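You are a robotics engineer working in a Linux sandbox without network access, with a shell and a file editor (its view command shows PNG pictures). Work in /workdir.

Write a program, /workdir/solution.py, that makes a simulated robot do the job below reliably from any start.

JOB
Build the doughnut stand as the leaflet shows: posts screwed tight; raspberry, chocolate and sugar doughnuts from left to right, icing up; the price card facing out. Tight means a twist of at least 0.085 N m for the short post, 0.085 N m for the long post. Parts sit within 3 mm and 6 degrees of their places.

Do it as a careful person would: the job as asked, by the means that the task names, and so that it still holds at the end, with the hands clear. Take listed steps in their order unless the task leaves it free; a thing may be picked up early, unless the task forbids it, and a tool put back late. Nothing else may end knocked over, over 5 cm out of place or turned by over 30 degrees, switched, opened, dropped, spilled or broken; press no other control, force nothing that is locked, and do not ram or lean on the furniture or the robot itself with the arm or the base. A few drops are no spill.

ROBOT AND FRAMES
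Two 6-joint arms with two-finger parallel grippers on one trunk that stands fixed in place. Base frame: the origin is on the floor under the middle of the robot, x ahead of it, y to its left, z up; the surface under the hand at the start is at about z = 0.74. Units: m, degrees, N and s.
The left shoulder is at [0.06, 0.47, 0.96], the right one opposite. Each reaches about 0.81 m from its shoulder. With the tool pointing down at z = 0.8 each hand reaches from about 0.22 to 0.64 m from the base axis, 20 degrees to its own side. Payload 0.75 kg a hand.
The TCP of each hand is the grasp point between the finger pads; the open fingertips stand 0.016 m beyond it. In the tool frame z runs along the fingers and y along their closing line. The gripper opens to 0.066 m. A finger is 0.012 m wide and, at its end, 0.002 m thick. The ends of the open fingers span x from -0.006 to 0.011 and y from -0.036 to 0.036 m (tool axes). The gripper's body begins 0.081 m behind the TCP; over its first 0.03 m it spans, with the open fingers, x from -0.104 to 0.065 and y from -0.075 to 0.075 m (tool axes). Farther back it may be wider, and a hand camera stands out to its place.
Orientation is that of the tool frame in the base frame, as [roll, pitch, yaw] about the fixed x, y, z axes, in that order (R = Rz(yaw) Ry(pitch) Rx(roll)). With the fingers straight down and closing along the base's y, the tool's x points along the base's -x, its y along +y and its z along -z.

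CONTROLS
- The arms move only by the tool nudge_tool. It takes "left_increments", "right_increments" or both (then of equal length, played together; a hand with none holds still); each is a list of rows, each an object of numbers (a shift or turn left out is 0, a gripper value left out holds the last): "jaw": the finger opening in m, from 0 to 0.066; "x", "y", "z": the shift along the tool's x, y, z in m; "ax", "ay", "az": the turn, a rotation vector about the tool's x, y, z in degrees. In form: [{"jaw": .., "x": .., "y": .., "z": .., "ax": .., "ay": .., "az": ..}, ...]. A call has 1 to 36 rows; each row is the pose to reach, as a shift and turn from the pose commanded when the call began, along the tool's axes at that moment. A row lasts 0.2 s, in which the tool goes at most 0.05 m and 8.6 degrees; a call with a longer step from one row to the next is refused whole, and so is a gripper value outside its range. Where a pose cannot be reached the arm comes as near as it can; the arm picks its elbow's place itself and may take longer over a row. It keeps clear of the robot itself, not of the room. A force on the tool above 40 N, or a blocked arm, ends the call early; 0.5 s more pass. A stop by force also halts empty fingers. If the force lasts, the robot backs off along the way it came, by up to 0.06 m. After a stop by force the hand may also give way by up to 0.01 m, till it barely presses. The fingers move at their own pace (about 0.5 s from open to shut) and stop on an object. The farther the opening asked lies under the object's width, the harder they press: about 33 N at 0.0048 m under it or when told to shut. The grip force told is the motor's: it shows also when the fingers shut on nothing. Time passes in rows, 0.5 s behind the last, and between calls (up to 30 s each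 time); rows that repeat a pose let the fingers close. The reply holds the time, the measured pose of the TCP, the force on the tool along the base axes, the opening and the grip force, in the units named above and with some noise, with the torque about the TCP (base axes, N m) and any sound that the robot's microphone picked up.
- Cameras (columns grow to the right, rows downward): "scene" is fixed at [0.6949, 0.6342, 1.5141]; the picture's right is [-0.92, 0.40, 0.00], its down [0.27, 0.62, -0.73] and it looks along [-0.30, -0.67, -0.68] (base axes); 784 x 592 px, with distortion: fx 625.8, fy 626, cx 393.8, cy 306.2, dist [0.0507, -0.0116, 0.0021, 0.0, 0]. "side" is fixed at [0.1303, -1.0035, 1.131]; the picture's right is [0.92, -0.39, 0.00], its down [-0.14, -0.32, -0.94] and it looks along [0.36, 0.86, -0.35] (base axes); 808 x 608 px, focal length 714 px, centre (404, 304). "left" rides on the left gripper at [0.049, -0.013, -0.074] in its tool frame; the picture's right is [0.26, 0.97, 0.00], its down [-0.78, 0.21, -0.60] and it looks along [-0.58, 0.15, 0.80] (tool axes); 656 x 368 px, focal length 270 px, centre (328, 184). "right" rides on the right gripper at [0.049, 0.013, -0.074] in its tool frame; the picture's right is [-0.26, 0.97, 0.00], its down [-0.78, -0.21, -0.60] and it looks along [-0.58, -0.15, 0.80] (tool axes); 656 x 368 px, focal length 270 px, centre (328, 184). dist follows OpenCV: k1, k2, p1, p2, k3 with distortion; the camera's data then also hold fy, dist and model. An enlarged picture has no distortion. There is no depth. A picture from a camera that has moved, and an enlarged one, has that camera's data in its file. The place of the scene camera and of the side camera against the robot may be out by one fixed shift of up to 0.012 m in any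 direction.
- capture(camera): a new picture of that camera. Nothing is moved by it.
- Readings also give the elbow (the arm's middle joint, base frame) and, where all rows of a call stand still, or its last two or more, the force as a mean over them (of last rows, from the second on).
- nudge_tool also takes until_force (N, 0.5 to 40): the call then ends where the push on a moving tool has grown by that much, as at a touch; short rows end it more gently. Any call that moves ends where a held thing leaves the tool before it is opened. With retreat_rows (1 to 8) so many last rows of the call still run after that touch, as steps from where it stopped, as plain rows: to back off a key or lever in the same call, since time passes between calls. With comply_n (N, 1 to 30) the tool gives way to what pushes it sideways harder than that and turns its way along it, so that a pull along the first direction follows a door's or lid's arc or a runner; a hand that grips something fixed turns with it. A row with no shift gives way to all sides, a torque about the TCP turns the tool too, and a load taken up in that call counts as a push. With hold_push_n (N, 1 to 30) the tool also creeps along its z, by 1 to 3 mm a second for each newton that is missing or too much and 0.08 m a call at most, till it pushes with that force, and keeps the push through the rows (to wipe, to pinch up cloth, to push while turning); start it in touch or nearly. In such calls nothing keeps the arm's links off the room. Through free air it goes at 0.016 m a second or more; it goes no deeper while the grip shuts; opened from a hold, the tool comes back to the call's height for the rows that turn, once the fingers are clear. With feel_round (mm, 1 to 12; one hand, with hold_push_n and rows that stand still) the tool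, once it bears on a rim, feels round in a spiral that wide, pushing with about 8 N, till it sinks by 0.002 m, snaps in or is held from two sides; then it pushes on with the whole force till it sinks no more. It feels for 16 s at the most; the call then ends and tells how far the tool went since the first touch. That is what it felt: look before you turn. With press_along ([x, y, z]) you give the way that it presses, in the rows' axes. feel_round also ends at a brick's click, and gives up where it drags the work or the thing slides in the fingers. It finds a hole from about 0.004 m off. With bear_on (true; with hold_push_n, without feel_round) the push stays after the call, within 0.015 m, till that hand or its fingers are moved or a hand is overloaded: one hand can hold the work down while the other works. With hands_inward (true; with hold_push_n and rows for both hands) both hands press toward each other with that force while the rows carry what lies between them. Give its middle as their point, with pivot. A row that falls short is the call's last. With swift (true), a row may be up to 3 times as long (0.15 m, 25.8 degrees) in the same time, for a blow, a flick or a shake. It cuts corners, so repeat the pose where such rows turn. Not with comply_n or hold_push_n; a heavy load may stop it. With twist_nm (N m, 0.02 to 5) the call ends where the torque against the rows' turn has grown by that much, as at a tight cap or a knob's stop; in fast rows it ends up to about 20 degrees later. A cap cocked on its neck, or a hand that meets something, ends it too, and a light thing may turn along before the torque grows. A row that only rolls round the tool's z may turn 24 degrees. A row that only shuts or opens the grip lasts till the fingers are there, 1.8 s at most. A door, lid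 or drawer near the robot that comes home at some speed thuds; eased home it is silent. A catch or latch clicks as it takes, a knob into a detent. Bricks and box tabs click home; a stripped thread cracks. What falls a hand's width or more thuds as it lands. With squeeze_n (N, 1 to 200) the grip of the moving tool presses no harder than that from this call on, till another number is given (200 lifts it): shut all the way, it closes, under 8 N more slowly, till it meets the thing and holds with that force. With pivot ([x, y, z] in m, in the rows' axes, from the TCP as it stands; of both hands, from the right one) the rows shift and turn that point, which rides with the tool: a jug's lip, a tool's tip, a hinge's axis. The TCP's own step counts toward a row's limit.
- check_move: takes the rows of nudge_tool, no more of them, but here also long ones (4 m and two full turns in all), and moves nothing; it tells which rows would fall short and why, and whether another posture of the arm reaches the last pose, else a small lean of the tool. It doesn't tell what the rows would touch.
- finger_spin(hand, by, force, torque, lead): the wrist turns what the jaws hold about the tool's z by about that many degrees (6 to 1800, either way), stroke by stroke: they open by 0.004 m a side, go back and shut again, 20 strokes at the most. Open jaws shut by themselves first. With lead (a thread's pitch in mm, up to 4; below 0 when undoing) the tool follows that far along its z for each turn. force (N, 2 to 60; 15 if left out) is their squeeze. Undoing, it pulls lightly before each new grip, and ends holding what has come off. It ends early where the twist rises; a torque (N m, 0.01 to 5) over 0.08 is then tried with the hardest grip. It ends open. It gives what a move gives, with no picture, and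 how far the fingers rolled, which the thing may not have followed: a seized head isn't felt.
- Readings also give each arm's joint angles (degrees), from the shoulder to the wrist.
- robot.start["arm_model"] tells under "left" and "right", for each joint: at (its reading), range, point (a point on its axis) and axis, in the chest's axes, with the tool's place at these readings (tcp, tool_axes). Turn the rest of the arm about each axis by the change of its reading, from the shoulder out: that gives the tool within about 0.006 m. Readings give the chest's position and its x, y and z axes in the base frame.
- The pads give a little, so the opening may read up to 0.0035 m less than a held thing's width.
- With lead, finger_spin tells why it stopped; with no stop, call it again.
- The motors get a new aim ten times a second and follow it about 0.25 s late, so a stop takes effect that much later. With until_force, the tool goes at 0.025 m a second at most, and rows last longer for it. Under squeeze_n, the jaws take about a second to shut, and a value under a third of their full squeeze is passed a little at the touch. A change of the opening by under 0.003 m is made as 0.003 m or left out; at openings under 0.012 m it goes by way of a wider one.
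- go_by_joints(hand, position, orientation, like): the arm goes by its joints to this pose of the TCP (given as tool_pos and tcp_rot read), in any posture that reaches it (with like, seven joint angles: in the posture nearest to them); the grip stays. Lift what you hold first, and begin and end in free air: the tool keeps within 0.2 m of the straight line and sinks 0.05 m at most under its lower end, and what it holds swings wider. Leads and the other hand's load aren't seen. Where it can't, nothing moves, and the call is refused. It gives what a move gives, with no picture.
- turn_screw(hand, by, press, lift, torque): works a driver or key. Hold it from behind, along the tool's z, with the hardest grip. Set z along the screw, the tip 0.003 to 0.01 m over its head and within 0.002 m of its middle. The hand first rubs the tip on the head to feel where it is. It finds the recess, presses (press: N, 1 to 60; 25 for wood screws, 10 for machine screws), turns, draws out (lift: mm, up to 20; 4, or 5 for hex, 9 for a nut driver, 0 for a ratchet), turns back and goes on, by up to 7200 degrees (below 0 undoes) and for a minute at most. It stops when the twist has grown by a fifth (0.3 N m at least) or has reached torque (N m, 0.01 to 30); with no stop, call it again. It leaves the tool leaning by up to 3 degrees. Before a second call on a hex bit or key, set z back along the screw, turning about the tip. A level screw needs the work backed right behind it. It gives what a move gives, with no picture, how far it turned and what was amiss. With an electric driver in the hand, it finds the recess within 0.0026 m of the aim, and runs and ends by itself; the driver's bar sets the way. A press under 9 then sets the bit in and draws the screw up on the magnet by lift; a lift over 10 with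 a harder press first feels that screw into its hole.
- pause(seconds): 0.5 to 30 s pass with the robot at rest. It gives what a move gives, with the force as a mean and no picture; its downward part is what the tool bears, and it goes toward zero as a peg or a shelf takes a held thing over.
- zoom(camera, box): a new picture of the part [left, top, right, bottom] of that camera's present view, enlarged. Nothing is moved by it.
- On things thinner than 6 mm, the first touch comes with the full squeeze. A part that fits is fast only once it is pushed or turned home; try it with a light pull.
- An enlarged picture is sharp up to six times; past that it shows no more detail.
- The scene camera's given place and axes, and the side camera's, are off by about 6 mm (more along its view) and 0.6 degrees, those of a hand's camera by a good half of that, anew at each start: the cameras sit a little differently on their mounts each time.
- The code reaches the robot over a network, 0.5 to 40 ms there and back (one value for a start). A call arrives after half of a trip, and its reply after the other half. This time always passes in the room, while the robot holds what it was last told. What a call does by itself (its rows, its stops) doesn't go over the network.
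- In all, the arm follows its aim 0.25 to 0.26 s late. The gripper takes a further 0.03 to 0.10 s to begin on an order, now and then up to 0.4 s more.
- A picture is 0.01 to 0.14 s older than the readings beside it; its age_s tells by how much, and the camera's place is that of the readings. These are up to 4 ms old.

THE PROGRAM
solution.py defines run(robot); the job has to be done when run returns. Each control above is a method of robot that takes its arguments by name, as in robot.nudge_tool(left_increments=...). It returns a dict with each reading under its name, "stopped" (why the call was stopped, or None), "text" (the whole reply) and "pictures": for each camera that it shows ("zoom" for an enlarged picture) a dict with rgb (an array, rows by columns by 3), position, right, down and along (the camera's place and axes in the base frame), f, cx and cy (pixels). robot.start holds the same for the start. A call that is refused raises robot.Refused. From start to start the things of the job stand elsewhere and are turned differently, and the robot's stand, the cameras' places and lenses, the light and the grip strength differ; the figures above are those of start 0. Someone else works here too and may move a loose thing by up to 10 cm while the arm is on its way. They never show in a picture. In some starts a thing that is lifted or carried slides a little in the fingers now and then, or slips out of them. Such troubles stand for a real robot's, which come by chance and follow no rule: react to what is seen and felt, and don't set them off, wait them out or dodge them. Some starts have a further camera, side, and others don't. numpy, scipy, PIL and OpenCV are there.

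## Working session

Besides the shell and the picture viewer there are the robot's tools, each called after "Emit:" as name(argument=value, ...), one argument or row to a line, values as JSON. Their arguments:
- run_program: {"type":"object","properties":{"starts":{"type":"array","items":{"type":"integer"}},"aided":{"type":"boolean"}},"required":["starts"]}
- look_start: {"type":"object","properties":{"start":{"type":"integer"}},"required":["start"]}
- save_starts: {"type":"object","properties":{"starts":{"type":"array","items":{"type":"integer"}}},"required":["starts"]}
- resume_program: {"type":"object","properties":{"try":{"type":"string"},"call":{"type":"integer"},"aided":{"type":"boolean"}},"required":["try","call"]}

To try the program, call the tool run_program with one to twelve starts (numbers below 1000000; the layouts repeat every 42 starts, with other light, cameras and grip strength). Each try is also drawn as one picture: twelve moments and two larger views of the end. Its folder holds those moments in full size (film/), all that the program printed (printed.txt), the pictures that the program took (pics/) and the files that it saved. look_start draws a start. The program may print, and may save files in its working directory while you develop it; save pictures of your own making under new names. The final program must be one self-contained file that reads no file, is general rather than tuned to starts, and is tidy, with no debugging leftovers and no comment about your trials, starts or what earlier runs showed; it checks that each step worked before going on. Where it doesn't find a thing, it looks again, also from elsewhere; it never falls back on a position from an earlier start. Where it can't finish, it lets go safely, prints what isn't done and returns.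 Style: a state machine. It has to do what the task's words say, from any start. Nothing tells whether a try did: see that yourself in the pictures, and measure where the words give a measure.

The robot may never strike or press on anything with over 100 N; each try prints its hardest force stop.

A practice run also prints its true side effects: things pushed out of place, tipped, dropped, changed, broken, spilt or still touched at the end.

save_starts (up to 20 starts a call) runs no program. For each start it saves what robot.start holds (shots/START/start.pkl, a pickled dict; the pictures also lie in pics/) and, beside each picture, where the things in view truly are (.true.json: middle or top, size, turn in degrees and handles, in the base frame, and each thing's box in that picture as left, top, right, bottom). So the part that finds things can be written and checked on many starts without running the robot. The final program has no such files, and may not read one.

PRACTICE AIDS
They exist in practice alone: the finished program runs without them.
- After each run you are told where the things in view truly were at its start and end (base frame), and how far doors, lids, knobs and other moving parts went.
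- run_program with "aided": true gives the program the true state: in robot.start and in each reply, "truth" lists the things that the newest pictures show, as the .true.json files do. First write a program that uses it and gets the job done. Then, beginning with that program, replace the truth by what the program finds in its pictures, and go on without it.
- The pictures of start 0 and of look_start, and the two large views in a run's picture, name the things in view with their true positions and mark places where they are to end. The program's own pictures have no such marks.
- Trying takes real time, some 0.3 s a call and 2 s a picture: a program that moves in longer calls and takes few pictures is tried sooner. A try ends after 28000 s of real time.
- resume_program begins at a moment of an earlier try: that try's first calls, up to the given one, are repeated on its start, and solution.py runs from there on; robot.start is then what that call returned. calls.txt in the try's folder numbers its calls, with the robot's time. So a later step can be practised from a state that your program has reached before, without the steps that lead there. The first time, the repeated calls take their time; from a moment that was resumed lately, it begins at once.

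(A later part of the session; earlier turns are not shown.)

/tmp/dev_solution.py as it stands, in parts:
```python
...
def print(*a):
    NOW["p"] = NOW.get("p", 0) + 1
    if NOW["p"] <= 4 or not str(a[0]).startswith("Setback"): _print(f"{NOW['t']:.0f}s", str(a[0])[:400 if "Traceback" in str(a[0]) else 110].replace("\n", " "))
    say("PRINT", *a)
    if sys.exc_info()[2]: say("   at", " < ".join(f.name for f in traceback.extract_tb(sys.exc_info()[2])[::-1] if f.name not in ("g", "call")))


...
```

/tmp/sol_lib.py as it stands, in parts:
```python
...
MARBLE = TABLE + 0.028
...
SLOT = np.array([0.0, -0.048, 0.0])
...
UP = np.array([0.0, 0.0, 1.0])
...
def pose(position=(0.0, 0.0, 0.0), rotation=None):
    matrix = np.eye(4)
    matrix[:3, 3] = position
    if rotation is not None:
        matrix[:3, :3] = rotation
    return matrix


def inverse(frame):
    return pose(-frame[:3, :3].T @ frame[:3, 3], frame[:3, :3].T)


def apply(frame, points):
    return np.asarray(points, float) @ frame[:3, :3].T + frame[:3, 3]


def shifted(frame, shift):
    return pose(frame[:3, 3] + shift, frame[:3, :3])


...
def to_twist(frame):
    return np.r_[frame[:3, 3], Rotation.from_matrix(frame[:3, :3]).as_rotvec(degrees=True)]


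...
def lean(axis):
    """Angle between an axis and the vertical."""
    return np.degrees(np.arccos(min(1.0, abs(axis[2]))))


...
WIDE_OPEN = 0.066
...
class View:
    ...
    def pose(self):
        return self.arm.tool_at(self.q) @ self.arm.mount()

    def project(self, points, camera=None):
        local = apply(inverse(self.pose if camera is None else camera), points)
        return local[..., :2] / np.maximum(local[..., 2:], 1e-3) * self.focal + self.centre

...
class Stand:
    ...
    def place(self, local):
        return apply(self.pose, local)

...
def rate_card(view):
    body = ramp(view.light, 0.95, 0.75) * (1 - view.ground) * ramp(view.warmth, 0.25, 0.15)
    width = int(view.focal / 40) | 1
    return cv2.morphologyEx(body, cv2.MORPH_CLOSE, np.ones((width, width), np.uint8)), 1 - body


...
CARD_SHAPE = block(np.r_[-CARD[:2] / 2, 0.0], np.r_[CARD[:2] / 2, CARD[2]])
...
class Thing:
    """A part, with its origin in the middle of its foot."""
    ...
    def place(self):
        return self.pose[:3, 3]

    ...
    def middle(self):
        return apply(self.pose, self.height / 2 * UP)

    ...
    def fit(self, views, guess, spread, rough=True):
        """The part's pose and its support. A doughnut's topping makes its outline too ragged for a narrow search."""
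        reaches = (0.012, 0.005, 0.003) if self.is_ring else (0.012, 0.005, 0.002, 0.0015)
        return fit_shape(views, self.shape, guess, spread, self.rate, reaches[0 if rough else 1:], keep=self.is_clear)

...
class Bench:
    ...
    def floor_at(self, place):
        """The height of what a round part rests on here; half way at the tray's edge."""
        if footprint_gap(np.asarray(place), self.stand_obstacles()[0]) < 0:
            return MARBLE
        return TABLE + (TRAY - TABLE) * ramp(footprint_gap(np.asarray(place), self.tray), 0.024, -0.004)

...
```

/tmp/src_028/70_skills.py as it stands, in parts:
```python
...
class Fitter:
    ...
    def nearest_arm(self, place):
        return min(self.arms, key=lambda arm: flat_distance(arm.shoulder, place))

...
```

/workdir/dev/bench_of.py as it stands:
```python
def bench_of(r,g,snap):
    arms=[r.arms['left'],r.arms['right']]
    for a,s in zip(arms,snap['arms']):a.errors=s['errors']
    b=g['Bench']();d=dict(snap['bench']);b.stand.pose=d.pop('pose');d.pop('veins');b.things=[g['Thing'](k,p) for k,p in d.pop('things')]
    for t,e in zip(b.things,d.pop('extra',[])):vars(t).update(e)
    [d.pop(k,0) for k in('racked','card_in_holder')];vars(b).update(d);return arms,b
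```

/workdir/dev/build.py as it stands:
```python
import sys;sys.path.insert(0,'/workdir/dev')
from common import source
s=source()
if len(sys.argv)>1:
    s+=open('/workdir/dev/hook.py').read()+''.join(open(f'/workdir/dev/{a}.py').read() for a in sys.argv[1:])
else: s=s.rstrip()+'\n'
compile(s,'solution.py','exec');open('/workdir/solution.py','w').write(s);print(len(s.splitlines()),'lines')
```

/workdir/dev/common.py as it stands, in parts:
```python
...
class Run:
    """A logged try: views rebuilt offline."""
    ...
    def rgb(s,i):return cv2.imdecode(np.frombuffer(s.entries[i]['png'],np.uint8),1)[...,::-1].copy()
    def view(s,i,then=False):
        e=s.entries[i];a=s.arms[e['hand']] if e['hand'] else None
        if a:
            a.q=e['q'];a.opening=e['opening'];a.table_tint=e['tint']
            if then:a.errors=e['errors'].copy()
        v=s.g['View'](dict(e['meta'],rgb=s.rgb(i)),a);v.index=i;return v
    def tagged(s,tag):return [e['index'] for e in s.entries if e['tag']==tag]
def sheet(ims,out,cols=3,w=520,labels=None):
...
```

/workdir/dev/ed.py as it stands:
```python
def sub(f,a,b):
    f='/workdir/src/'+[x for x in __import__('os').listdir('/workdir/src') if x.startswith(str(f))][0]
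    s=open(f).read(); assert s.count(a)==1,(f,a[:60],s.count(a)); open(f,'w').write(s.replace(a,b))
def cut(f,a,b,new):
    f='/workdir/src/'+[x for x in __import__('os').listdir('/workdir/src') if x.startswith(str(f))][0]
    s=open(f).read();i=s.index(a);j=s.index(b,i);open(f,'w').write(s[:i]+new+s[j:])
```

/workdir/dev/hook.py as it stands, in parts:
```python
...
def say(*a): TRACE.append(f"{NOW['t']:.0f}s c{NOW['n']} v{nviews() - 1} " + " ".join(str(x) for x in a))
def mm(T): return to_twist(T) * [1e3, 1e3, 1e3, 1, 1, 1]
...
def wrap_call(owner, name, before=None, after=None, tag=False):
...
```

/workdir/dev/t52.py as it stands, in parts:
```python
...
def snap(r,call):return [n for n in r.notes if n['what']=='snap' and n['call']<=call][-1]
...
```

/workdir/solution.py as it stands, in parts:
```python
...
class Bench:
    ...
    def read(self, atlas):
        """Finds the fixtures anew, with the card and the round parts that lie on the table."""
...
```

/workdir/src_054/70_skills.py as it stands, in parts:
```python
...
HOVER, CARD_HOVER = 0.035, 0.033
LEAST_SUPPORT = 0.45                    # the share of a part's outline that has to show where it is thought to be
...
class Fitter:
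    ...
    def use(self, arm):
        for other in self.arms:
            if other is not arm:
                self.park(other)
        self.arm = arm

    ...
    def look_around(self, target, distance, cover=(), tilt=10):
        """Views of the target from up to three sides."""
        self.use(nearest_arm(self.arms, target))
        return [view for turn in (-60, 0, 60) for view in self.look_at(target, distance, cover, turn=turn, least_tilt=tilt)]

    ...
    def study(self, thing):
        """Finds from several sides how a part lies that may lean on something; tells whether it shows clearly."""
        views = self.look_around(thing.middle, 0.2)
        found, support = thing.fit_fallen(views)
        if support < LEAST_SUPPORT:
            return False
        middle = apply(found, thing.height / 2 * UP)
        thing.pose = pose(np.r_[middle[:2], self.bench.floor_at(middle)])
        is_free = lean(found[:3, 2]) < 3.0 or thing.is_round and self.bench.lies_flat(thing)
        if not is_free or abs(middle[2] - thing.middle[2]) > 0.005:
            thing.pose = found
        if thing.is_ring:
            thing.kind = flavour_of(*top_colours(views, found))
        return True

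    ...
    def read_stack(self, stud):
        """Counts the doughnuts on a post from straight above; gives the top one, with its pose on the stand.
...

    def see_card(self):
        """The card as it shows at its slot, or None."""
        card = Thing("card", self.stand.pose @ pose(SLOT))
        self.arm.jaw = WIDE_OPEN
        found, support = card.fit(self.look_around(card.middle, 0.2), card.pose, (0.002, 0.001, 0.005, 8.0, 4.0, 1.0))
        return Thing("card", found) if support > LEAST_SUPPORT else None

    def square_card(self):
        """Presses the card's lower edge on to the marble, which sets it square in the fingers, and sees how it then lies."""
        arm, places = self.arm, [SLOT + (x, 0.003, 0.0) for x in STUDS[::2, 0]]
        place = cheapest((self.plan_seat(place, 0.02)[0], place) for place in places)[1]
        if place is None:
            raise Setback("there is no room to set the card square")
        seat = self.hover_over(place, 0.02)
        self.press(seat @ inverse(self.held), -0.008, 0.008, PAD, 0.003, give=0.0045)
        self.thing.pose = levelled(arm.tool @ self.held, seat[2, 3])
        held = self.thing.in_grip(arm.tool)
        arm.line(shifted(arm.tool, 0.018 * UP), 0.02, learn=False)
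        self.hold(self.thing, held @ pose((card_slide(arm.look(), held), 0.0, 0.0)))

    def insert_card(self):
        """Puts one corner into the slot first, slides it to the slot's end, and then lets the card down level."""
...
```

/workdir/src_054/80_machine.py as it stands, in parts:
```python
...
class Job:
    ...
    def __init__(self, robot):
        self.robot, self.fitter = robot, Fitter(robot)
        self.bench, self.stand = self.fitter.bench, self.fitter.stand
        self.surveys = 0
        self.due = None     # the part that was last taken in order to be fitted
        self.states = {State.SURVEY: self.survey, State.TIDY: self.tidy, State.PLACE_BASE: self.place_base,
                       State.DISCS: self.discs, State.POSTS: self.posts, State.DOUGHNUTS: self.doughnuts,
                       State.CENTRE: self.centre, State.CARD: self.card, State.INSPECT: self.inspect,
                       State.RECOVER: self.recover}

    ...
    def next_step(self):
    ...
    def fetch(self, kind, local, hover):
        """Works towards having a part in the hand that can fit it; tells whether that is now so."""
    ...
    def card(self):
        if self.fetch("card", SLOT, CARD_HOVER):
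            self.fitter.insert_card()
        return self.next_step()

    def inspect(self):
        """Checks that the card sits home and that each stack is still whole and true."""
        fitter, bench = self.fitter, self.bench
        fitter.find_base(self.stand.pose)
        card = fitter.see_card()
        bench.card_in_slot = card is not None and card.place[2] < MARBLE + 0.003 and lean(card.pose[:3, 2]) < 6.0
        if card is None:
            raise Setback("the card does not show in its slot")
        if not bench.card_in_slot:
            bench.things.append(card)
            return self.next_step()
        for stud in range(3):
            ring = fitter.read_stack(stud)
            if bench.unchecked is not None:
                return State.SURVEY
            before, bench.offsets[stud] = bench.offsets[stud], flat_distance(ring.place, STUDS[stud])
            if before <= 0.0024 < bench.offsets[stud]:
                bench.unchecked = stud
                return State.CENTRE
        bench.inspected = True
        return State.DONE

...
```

```bash
cd /workdir/dev; cat > t116.py <<'E'
from t52 import *
r=Run('054_start58',globals());arms,b=bench_of(r,globals(),snap(r,1011))
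ims=[]
card=Thing('card',b.stand.pose@pose(SLOT))
vs=[r.view(i) for i in (155,156,157)]
f,s=card.fit(vs,card.pose,(0.002, 0.001, 0.005, 8.0, 4.0, 1.0));print(to_twist(inverse(card.pose)@f)*[1e3,1e3,1e3,1,1,1],s)
for v in vs:
    im=v.rgb.copy()
    for P,c in((card.pose,(0,255,0)),(f,(255,0,0))):
        for p in v.project(apply(P,CARD_SHAPE)):cv2.circle(im,tuple(int(x) for x in p),1,c,-1)
    m=v.project(card.middle[None])[0].astype(int);x0=max(m[0]-100,0);y0=max(m[1]-70,0)
    ims.append(im[y0:y0+140,x0:x0+200])
for v in vs:
    m=v.project(card.middle[None])[0].astype(int);x0=max(m[0]-100,0);y0=max(m[1]-70,0)
    ims.append(rate_card(v)[0][y0:y0+140,x0:x0+200])
sheet(ims,'a.png',3,500)
E
python3 t116.py; grep -h " card \[" ../runs/04[159]*/trace.txt ../runs/05[34]*/trace.txt | grep -v "pick\|fit" | cut -c1-90
```

```text
[  0.62   3.27 -12.69   7.09  -0.67  -0.06] 0.6714975845410628
1754s c993 v173 card [ 0.5 -0.6 -3.3  0.6  3.5  0.3]
1814s c1035 v187 card [-0.7 -0.3 -2.6 -0.8  1.1  0. ]
1988s c1125 v226 card [-1.1 -0.2 -0.8 -0.3  0.5 -0.3]
1605s c1076 v171 card [-0.8 -0.1 -4.7  1.2 -2.5  0.8]
2135s c1393 v240 card [ 1.7 -0.9 -5.2 -0.4  1.6 -0.1]
2674s c1661 v391 card [ 0.9  1.1 -1.3  0.4 -0.2  0.1]
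2148s c1392 v280 card [-0.7 -0.4 -2.2  0.1  0.5 -0.1]
1530s c1027 v167 card [-0.3  0.3 -1.4  0.5  0.2  0.1]
1746s c1136 v192 card [ 0.3  0.8 -2.5  1.4  2.  -0.2]
1644s c1102 v178 card [ 0.   0.6 -1.   0.3  0.3  0.4]
1977s c1224 v248 card [0.8 0.5 2.2 2.5 0.3 0.2]
1740s c1098 v187 card [-0.5  0.3 -0.3  0.8  0.4  0.3]
1837s c1208 v239 card [-0.1 -0.3 -0.6  0.9  1.2 -0.4]
2305s c1503 v268 card [ 0.2  1.4 -0.9  0.9  0.4  0.2]
2218s c1511 v273 card [ 0.2 -1.4 -3.4 -1.6  1.8  0.2]
1694s c1117 v182 card [-0.7 -3.6 -0.9 -4.4  2.1  0.1]
1870s c1234 v216 card [ 0.9  1.2 -1.1  0.5 -0.1  0.1]
1582s c1109 v174 card [-0.2 -0.7 -0.3 -1.9 -0.8  0.3]
1948s c110 v15 card [-0.  -3.7 -2.5 -2.   2.2 -0.2]
1809s c1130 v201 card [0.4 0.7 0.1 2.  1.1 0.7]
1924s c1262 v219 card [-0.3 -0.3 -1.2 -0.  -0.2  0.3]
1628s c1038 v200 card [-0.4  0.2 -0.7 -0.   0.4  0.5]
1750s c1121 v196 card [ 1.1 -0.4 -0.7 -1.3 -0.5 -0.1]
1500s c1011 v157 card [  0.6   3.3 -12.7   7.1  -0.7  -0.1]
1473s c950 v162 card [ 0.2 -2.8 -1.7 -0.2  0.1  0.2]
1611s c1066 v172 card [-0.6  1.  -0.3  0.6  0.6  0.2]
```

View /workdir/out/a.png

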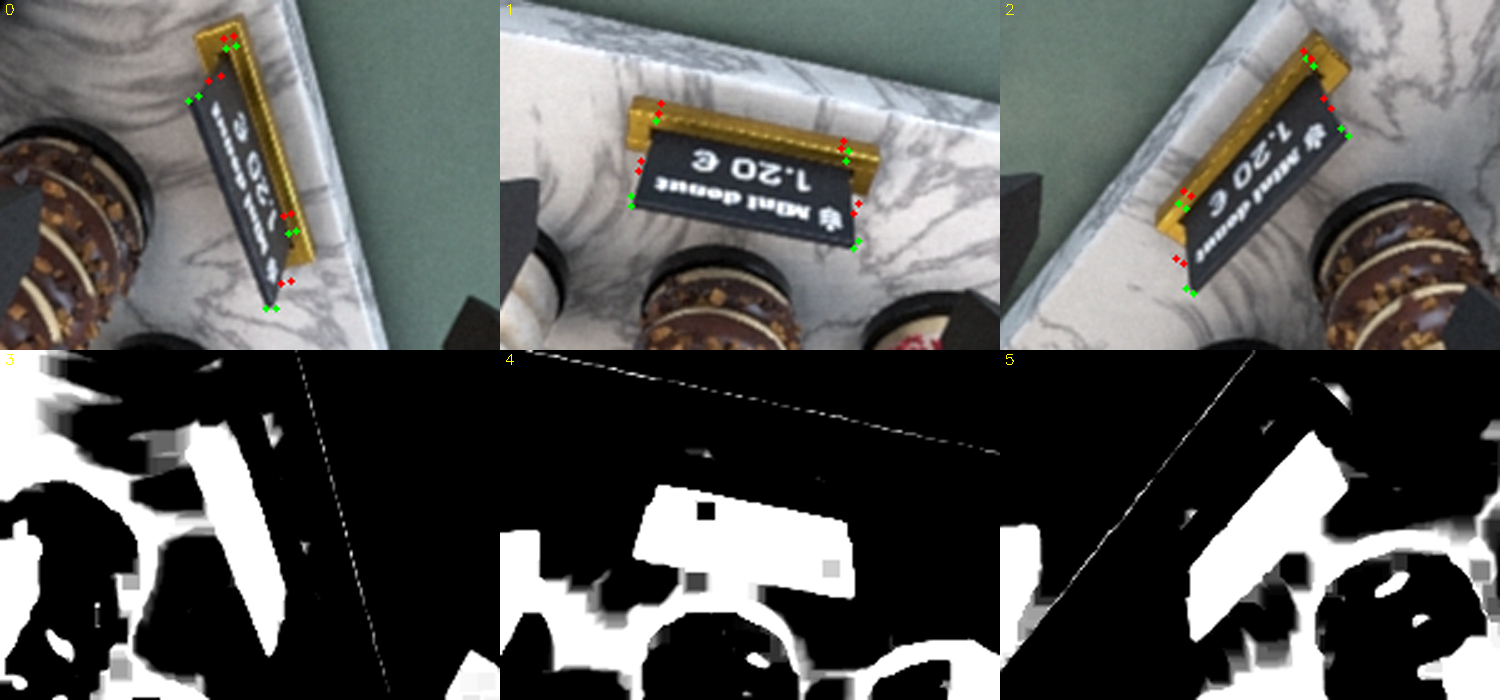

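```bash
cd /workdir/dev; cat > t117.py <<'E'
from t52 import *
import sys
for path in sorted(glob.glob('/workdir/runs/04[159]_*')+glob.glob('/workdir/runs/039_*')+glob.glob('/workdir/runs/054_*'))[int(sys.argv[1])::2]:
    try:r=Run(path,globals())
    except Exception:continue
    idx=r.tagged('see_card')
    if not idx:continue
    idx=[i for i in idx if i>=idx[-1]-2]
    call=r.entries[idx[-1]].get('call',1e9)
    sn=[n for n in r.notes if n['what']=='snap']
    s=next((n for n in sn if n['call']>=call),sn[-1])
    arms,b=bench_of(r,globals(),s)
    vs=[r.view(i) for i in idx]
    card=Thing('card',b.stand.pose@pose(SLOT));out=os.path.basename(path)
    for off,rot in((0,0),(0.008,0),(-0.008,0)):
        # a negative offset of the guess stands for a card that sits too high
        f,sup=card.fit(vs,shifted(card.pose,off*UP),(0.002,0.001,0.003,4.0,4.0,1.0),rough=False)
        out+=f" | {(to_twist(inverse(card.pose)@f)*[1e3,1e3,1e3,1,1,1]).round(1)[:5]} {sup:.2f}"
    print(out,flush=True)
E
(timeout 560 python3 t117.py 0 > /tmp/a0.txt & timeout 560 python3 t117.py 1 > /tmp/a1.txt; wait); sort /tmp/a0.txt /tmp/a1.txt
```

```text
039_start13 | [ 0.   0.4 -1.8  0.3  1.1] 0.91 | [ 0.1  0.4 -1.8  0.3  1. ] 0.90 | [ 0.1  0.3 -1.8  0.2  1.1] 0.91
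039_start14 | [-0.1  2.  -0.1  1.4  0.2] 0.87 | [-0.1  2.1 -0.1  1.6  0.1] 0.87 | [ -0.6   4.6 -11.1   8.8  -0.6] 0.63
039_start20 | [-0.2  0.8 -1.2  0.5  0.2] 0.79 | [-0.1  0.9 -1.2  0.5  0.1] 0.79 | [-0.1  0.9 -1.2  0.5  0.2] 0.79
039_start28 | [-1.2 -0.1 -1.  -0.   0.7] 0.78 | [-1.2  0.2 -1.   0.4  0.7] 0.80 | [-1.2 -0.1 -1.  -0.1  0.6] 0.80
039_start31 | [ 0.9 -0.2 -1.6  0.3  0.5] 0.82 | [ 0.9  0.3 -1.5  0.9  0.5] 0.80 | [ 0.9 -0.3 -1.6  0.2  0.5] 0.81
039_start5 | [-1.6 -0.5 -0.5 -0.4  1.5] 0.86 | [-1.6 -0.5 -0.5 -0.3  1.5] 0.86 | [-1.6 -0.5 -0.6 -0.4  1.5] 0.86
041_start51 | [-0.  -0.5 -2.7  0.5  3. ] 0.91 | [-2.5 -0.3  0.5  0.2  3.7] 0.85 | [ 1.8 -0.7 -5.4  0.6  2.9] 0.93
041_start52 | [-1.1 -0.6 -1.1 -1.4  0.8] 0.94 | [-2.7  0.1 -0.1 -0.8  2.3] 0.91 | [-0.2 -0.8 -3.1 -0.9  0. ] 0.96
041_start63 | [-1.1 -0.9 -0.8 -0.1  0.6] 0.96 | [-1.  -1.  -0.7 -0.3  0.5] 0.96 | [-1.1 -0.8 -0.9 -0.   0.6] 0.96
045_start102 | [-0.7 -0.3 -2.4  0.1 -1.6] 0.94 | [ 1.2  0.1 -0.2 -0.1 -2.8] 0.90 | [-1.9 -0.6 -4.1  0.3 -1. ] 0.90
045_start50 | [ 1.3 -0.4 -3.9 -0.2  1. ] 0.86 | [-0.3  0.2 -0.7  0.1 -0.5] 0.82 | [ 1.5 -2.9 -5.5 -3.4  3.7] 0.87
045_start56 | [-0.4  1.5 -1.3  0.5 -0.3] 0.98 | [-0.4  1.5 -1.3  0.5 -0.3] 0.98 | [-0.4  1.4 -1.3  0.3 -0.2] 0.98
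045_start60 | [-1.2 -0.9 -2.2  0.2  0.4] 0.87 | [-1.2 -0.8 -2.1  0.2  0.5] 0.88 | [-1.2 -0.9 -2.2  0.2  0.4] 0.87
045_start64 | [-0.3  0.1 -1.4  0.4  0.2] 0.92 | [-0.3  0.2 -1.4  0.6  0.1] 0.92 | [-0.3  0.2 -1.5  0.6  0.1] 0.92
045_start70 | [-0.4  1.6 -2.1  1.3  1.5] 0.93 | [-3.   0.1  3.8 -0.4 -2.7] 0.75 | [ 0.7  1.1 -4.2  0.6  2.4] 0.72
045_start90 | [-0.8  1.  -1.   0.3  0.3] 0.94 | [-0.8  1.  -0.9  0.4  0.3] 0.93 | [ -0.4   3.8 -13.1   7.4  -0.8] 0.71
049_start42 | [2.7 2.7 2.2 3.4 0.1] 0.78 | [ 2.8  2.6  2.2  3.3 -0. ] 0.78 | [ 5.6  3.7 -9.   8.4 -2.1] 0.57
049_start45 | [-0.5  0.7 -0.3  0.8  0.5] 0.80 | [-0.4  0.5 -0.3  0.5  0.4] 0.83 | [-0.4  0.7 -0.3  0.7  0.5] 0.84
049_start46 | [-0.2 -0.2 -0.7  0.6  1. ] 0.81 | [-0.3 -0.1 -0.7  0.7  1.2] 0.81 | [-0.2 -0.1 -0.7  0.7  1.1] 0.83
049_start48 | [ 0.5  1.  -0.8  1.   0.4] 0.87 | [ 0.5  1.1 -0.8  1.1  0.4] 0.87 | [ 0.5  1.  -0.9  0.8  0.5] 0.87
049_start49 | [-0.6 -2.1 -2.1 -1.8  0.7] 0.94 | [-2.8 -2.1  2.7 -1.9 -2.4] 0.90 | [ 2.6 -0.5 -7.7  0.6  2.6] 0.87
049_start53 | [-1.  -3.6 -0.9 -4.2  2.9] 0.88 | [-3.  -3.5  3.  -4.6  0.7] 0.84 | [ 0.7 -4.  -5.4 -4.1  4.9] 0.88
049_start56 | [ 0.   1.3 -1.1  0.4 -0.1] 0.96 | [ 0.   1.3 -1.1  0.5 -0.1] 0.96 | [ 0.   1.3 -1.2  0.5 -0.1] 0.96
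049_start57 | [ 0.3  1.  -0.3 -0.2 -0.8] 0.89 | [ 0.2  1.1 -0.2 -0.1 -0.8] 0.89 | [ 0.3  1.  -0.3 -0.1 -0.8] 0.89
054_start42 | [ 0.2  0.5 -0.   1.7 -0.9] 0.82 | [ 0.1  0.5  0.   1.7 -0.9] 0.82 | [ 0.1  0.5 -0.1  1.6 -0.8] 0.82
054_start44 | [-1.6  0.1 -1.1 -0.  -0.2] 0.97 | [-1.   0.5 -0.2  0.  -0.8] 0.97 | [-2.1 -0.2 -1.5 -0.2  0.1] 0.97
054_start47 | [-1.2  0.5 -0.7 -0.1  0.3] 0.91 | [-1.3  0.5 -0.6 -0.   0.3] 0.92 | [-1.2  0.5 -0.7 -0.1  0.3] 0.92
054_start54 | [ 0.2  0.2 -0.7 -1.2 -0.4] 0.98 | [ 0.2  0.2 -0.6 -1.2 -0.5] 0.98 | [ 0.2  0.2 -0.7 -1.3 -0.5] 0.98
054_start58 | [ 0.9  1.6 -1.3  0.8 -0.1] 0.90 | [ 0.8  1.6 -1.2  0.9 -0. ] 0.90 | [  0.9   3.4 -12.8   7.   -0.3] 0.68
054_start59 | [ 0.1 -2.  -1.7 -0.4  0.2] 0.94 | [ 0.  -2.  -1.7 -0.4  0.2] 0.94 | [ 0.1 -2.  -1.7 -0.3  0.2] 0.94
054_start72 | [-0.6  0.7 -0.3  0.5  0.8] 0.94 | [-0.5  0.8 -0.3  0.6  0.8] 0.94 | [ -0.6   4.  -11.7   8.6  -0.8] 0.66
```

```bash
cd /workdir/dev; grep -n "see_card" ../src/*.py hook.py judge.py | cut -c1-200; cat > e.py <<'E'
from ed import *
cut(70,'''    def see_card(self):''','''    def square_card(self):''','''    def check_card(self):
        """Looks whether the card sits home in its slot; if it stands there awry, it is to be taken from there."""
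        card, bench = Thing("card", self.stand.pose @ pose(SLOT)), self.bench
        self.use(nearest_arm(self.arms, card.place))
        self.arm.jaw = WIDE_OPEN
        views = self.look_around(card.middle, 0.2)
        card.pose, support = card.fit(views, card.pose, (0.002, 0.001, 0.003, 4.0, 4.0, 1.0), rough=False)
        bench.card_in_slot = support > LEAST_SUPPORT and card.place[2] < MARBLE + 0.003 and lean(card.pose[:3, 2]) < 6.0
        if support > LEAST_SUPPORT:
            bench.things = [card] * (not bench.card_in_slot) + [thing for thing in bench.things if thing.kind != "card"]

''')
sub(70,'''        middle = apply(found, thing.height / 2 * UP)
        thing.pose = pose(np.r_[middle[:2], self.bench.floor_at(middle)])
''','''        middle = apply(found, thing.height / 2 * UP)
        thing.pose = pose(np.r_[middle[:2], self.bench.floor_at(middle)])
        sunken = max(thing.place[2] + min(thing.height / 2, thing.radius) - middle[2], 0.0) * UP
        found, middle = shifted(found, sunken), middle + sunken
''')
sub(80,'''        if self.fetch("card", SLOT, CARD_HOVER):
            self.fitter.insert_card()
        return self.next_step()
''','''        """Puts the card into its slot, unless an earlier attempt has left it there."""
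        if self.card_tried and self.fitter.thing is None:
            self.fitter.check_card()
        if not self.bench.card_in_slot and self.fetch("card", SLOT, CARD_HOVER):
            self.card_tried = True
            self.fitter.insert_card()
        return self.next_step()
''')
cut(80,'''        card = fitter.see_card()''','''        for stud in range(3):
            ring = fitter.read_stack(stud)
            if bench.unchecked is not None:''','''        fitter.check_card()
        if not bench.card_in_slot:
            return self.next_step()
''')
sub(80,"        self.surveys = 0\n","        self.surveys, self.card_tried = 0, False\n")
E
python3 e.py; diff ../src_054/80_machine.py ../src/80_machine.py; sed -n 196,283p ../src/70_skills.py
```

```text
../src/70_skills.py:541:    def see_card(self):
../src/80_machine.py:170:        card = fitter.see_card()
hook.py:175:wrap_call(Fitter, "see_card", tag=True, after=lambda r, f: say("card", r and mm(inverse(f.stand.pose @ pose(SLOT)) @ r.pose)))
27c27
<         self.surveys = 0
---
>         self.surveys, self.card_tried = 0, False
162c162,166
<         if self.fetch("card", SLOT, CARD_HOVER):
---
>         """Puts the card into its slot, unless an earlier attempt has left it there."""
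>         if self.card_tried and self.fitter.thing is None:
>             self.fitter.check_card()
>         if not self.bench.card_in_slot and self.fetch("card", SLOT, CARD_HOVER):
>             self.card_tried = True
170,173c174
<         card = fitter.see_card()
<         bench.card_in_slot = card is not None and card.place[2] < MARBLE + 0.003 and lean(card.pose[:3, 2]) < 6.0
<         if card is None:
<             raise Setback("the card does not show in its slot")
---
>         fitter.check_card()
175d175
<             bench.things.append(card)

    def is_gripping(self, thing):
        return thing.grip_range[0] < self.arm.opening < thing.grip_range[1]

    def close_on(self, thing):
        self.arm.grip(0.0, thing.squeeze, rows=9 if thing.is_ring else 5)
        if not self.is_gripping(thing):
            self.arm.grip(thing.open_jaw)
            raise Setback(f"the fingers missed the {thing.kind}")
        self.hold(thing, thing.in_grip(self.arm.tool))

    def pick(self, arm, thing, rotation):
        """Takes a part and lifts it; False if it lay elsewhere than thought, so that the grip needs a new plan."""
        self.use(arm)
        arm.jaw, views, known = thing.open_jaw, [], thing.pose
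        if not thing.is_round:
            facing = heading(thing.pose[:3, 1]) if thing.kind == "card" else arm.bearing(thing.place)
            for aside in (0, 50) if thing.kind == "card" else (50,):
                views += self.look_at(apply(thing.pose, 0.7 * thing.height * UP), 0.17, least_tilt=10,
                                      turn=wrap(arm.bearing(thing.place) - facing + aside))
        self.go(thing.grip_pose(rotation) @ pose((0.0, 0.0, -APPROACH)))
        views.append(arm.look())
        if self.measure(thing, views, rough=True) > 0.008:
            return False
        if thing.kind == "card":
            rotation = rot_z(heading(thing.pose[:3, 0]) - heading(known[:3, 0])) @ rotation
        arm.line(thing.grip_pose(rotation) @ pose((0.0, 0.0, -0.028)))
        self.measure(thing, views[:-1] + [arm.look()], rough=False)
        grip = thing.grip_pose(rotation)
        arm.line(grip @ pose((0.0, 0.0, -0.008)), 0.03)
        arm.line(grip, 0.01)
        arm.settle(grip, level=0.001, tries=3)
        self.close_on(thing)
        self.bench.things.remove(thing)
        arm.line(shifted(arm.tool, (0.025 if thing.is_round else 0.038) * UP), 0.03)
        self.check_hold()
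        self.measure_held(arm.look())
        return True

    def check_hold(self):
        if not self.is_gripping(self.thing):
            raise Setback(f"the {self.thing.kind} slipped out of the fingers")

    def let_go(self):
        """Opens the fingers and draws the hand back."""
        self.arm.grip(self.thing.release_jaw, self.thing.squeeze, rows=4)
        self.hold(None, None)
        self.arm.line(self.arm.tool @ pose((0.0, 0.0, -0.035)))

    def lower(self, entry, depth, point=None, give=0.0033):
        """Lowers the hand from above the entry pose till it is depth under it or held up; gives how far under it got."""
        arm, point = self.arm, self.held[:3, 3] if point is None else point
        arm.line(shifted(entry, 0.008 * UP), 0.03)
        arm.line(shifted(entry, 0.002 * UP), 0.01)
        arm.settle(shifted(entry, 0.002 * UP), point, level=0.0005)
        return self.press(entry, 0.0005, depth, point, 0.0015, give)

    def press(self, entry, start, depth, point, step, give=0.0033):
        for aim in np.r_[np.arange(start, depth, step), depth]:
            self.arm.line(shifted(entry, -aim * UP), 0.012, learn=False)
            sunk = apply(entry, point)[2] - apply(self.arm.tool, point)[2]
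            if aim - sunk > give:
                break
        self.check_hold()
        return sunk

    def play(self, tool, point):
        """How far a point of the held part follows when the hand is moved to and fro along its closing line."""
        places = []
        for side in (1, -1, 0):
            self.arm.line(tool @ pose((0.0, 0.003 * side, 0.0)), 0.012, learn=False)
            places.append(apply(self.arm.tool, point))
        return abs((places[0] - places[1]) @ tool[:3, 1])

    # ---- moving things on the table
    def set_down(self, spot):
        tool = plan_put(self.arm, self.bench, self.thing, self.held, spot, HOVER, on_stand=False, caution=0.3)[1]
        if tool is None:
            raise Setback(f"there is no room to set the {self.thing.kind} down")
        self.go(shifted(tool, HOVER * UP))
        self.check_hold()
        self.arm.line(shifted(tool, 0.008 * UP), 0.03)
        self.press(tool, -0.003, 0.0, self.held[:3, 3], 0.003)
        self.thing.pose = levelled(self.arm.tool @ self.held, spot[2, 3])
        self.thing.moves += 1
        self.bench.things.insert(0, self.thing)
        self.let_go()
```

```bash
cd /workdir/dev; python3 - <<'E'
s=open('hook.py').read()
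old='''wrap_call(Fitter, "see_card", tag=True, after=lambda r, f: say("card", r and mm(inverse(f.stand.pose @ pose(SLOT)) @ r.pose)))'''
assert old in s
s=s.replace(old,'''wrap_call(Fitter, "check_card", tag=True, after=lambda r, f: say("card in slot", f.bench.card_in_slot))''')
open('hook.py','w').write(s)
E
cd ..; python3 dev/build.py none; python3 -m pyflakes solution.py 2>/dev/null | head; ls runs | sed 's/.*start//' | sort -n | uniq | tr '\n' ' '
```

```text
2866 lines
0 1 2 3 4 5 6 7 8 9 10 11 12 13 14 15 16 17 18 19 20 21 22 23 24 25 26 27 28 29 30 31 42 44 45 46 47 48 49 50 51 52 53 54 55 56 57 58 59 60 63 64 70 72 90 102 
```

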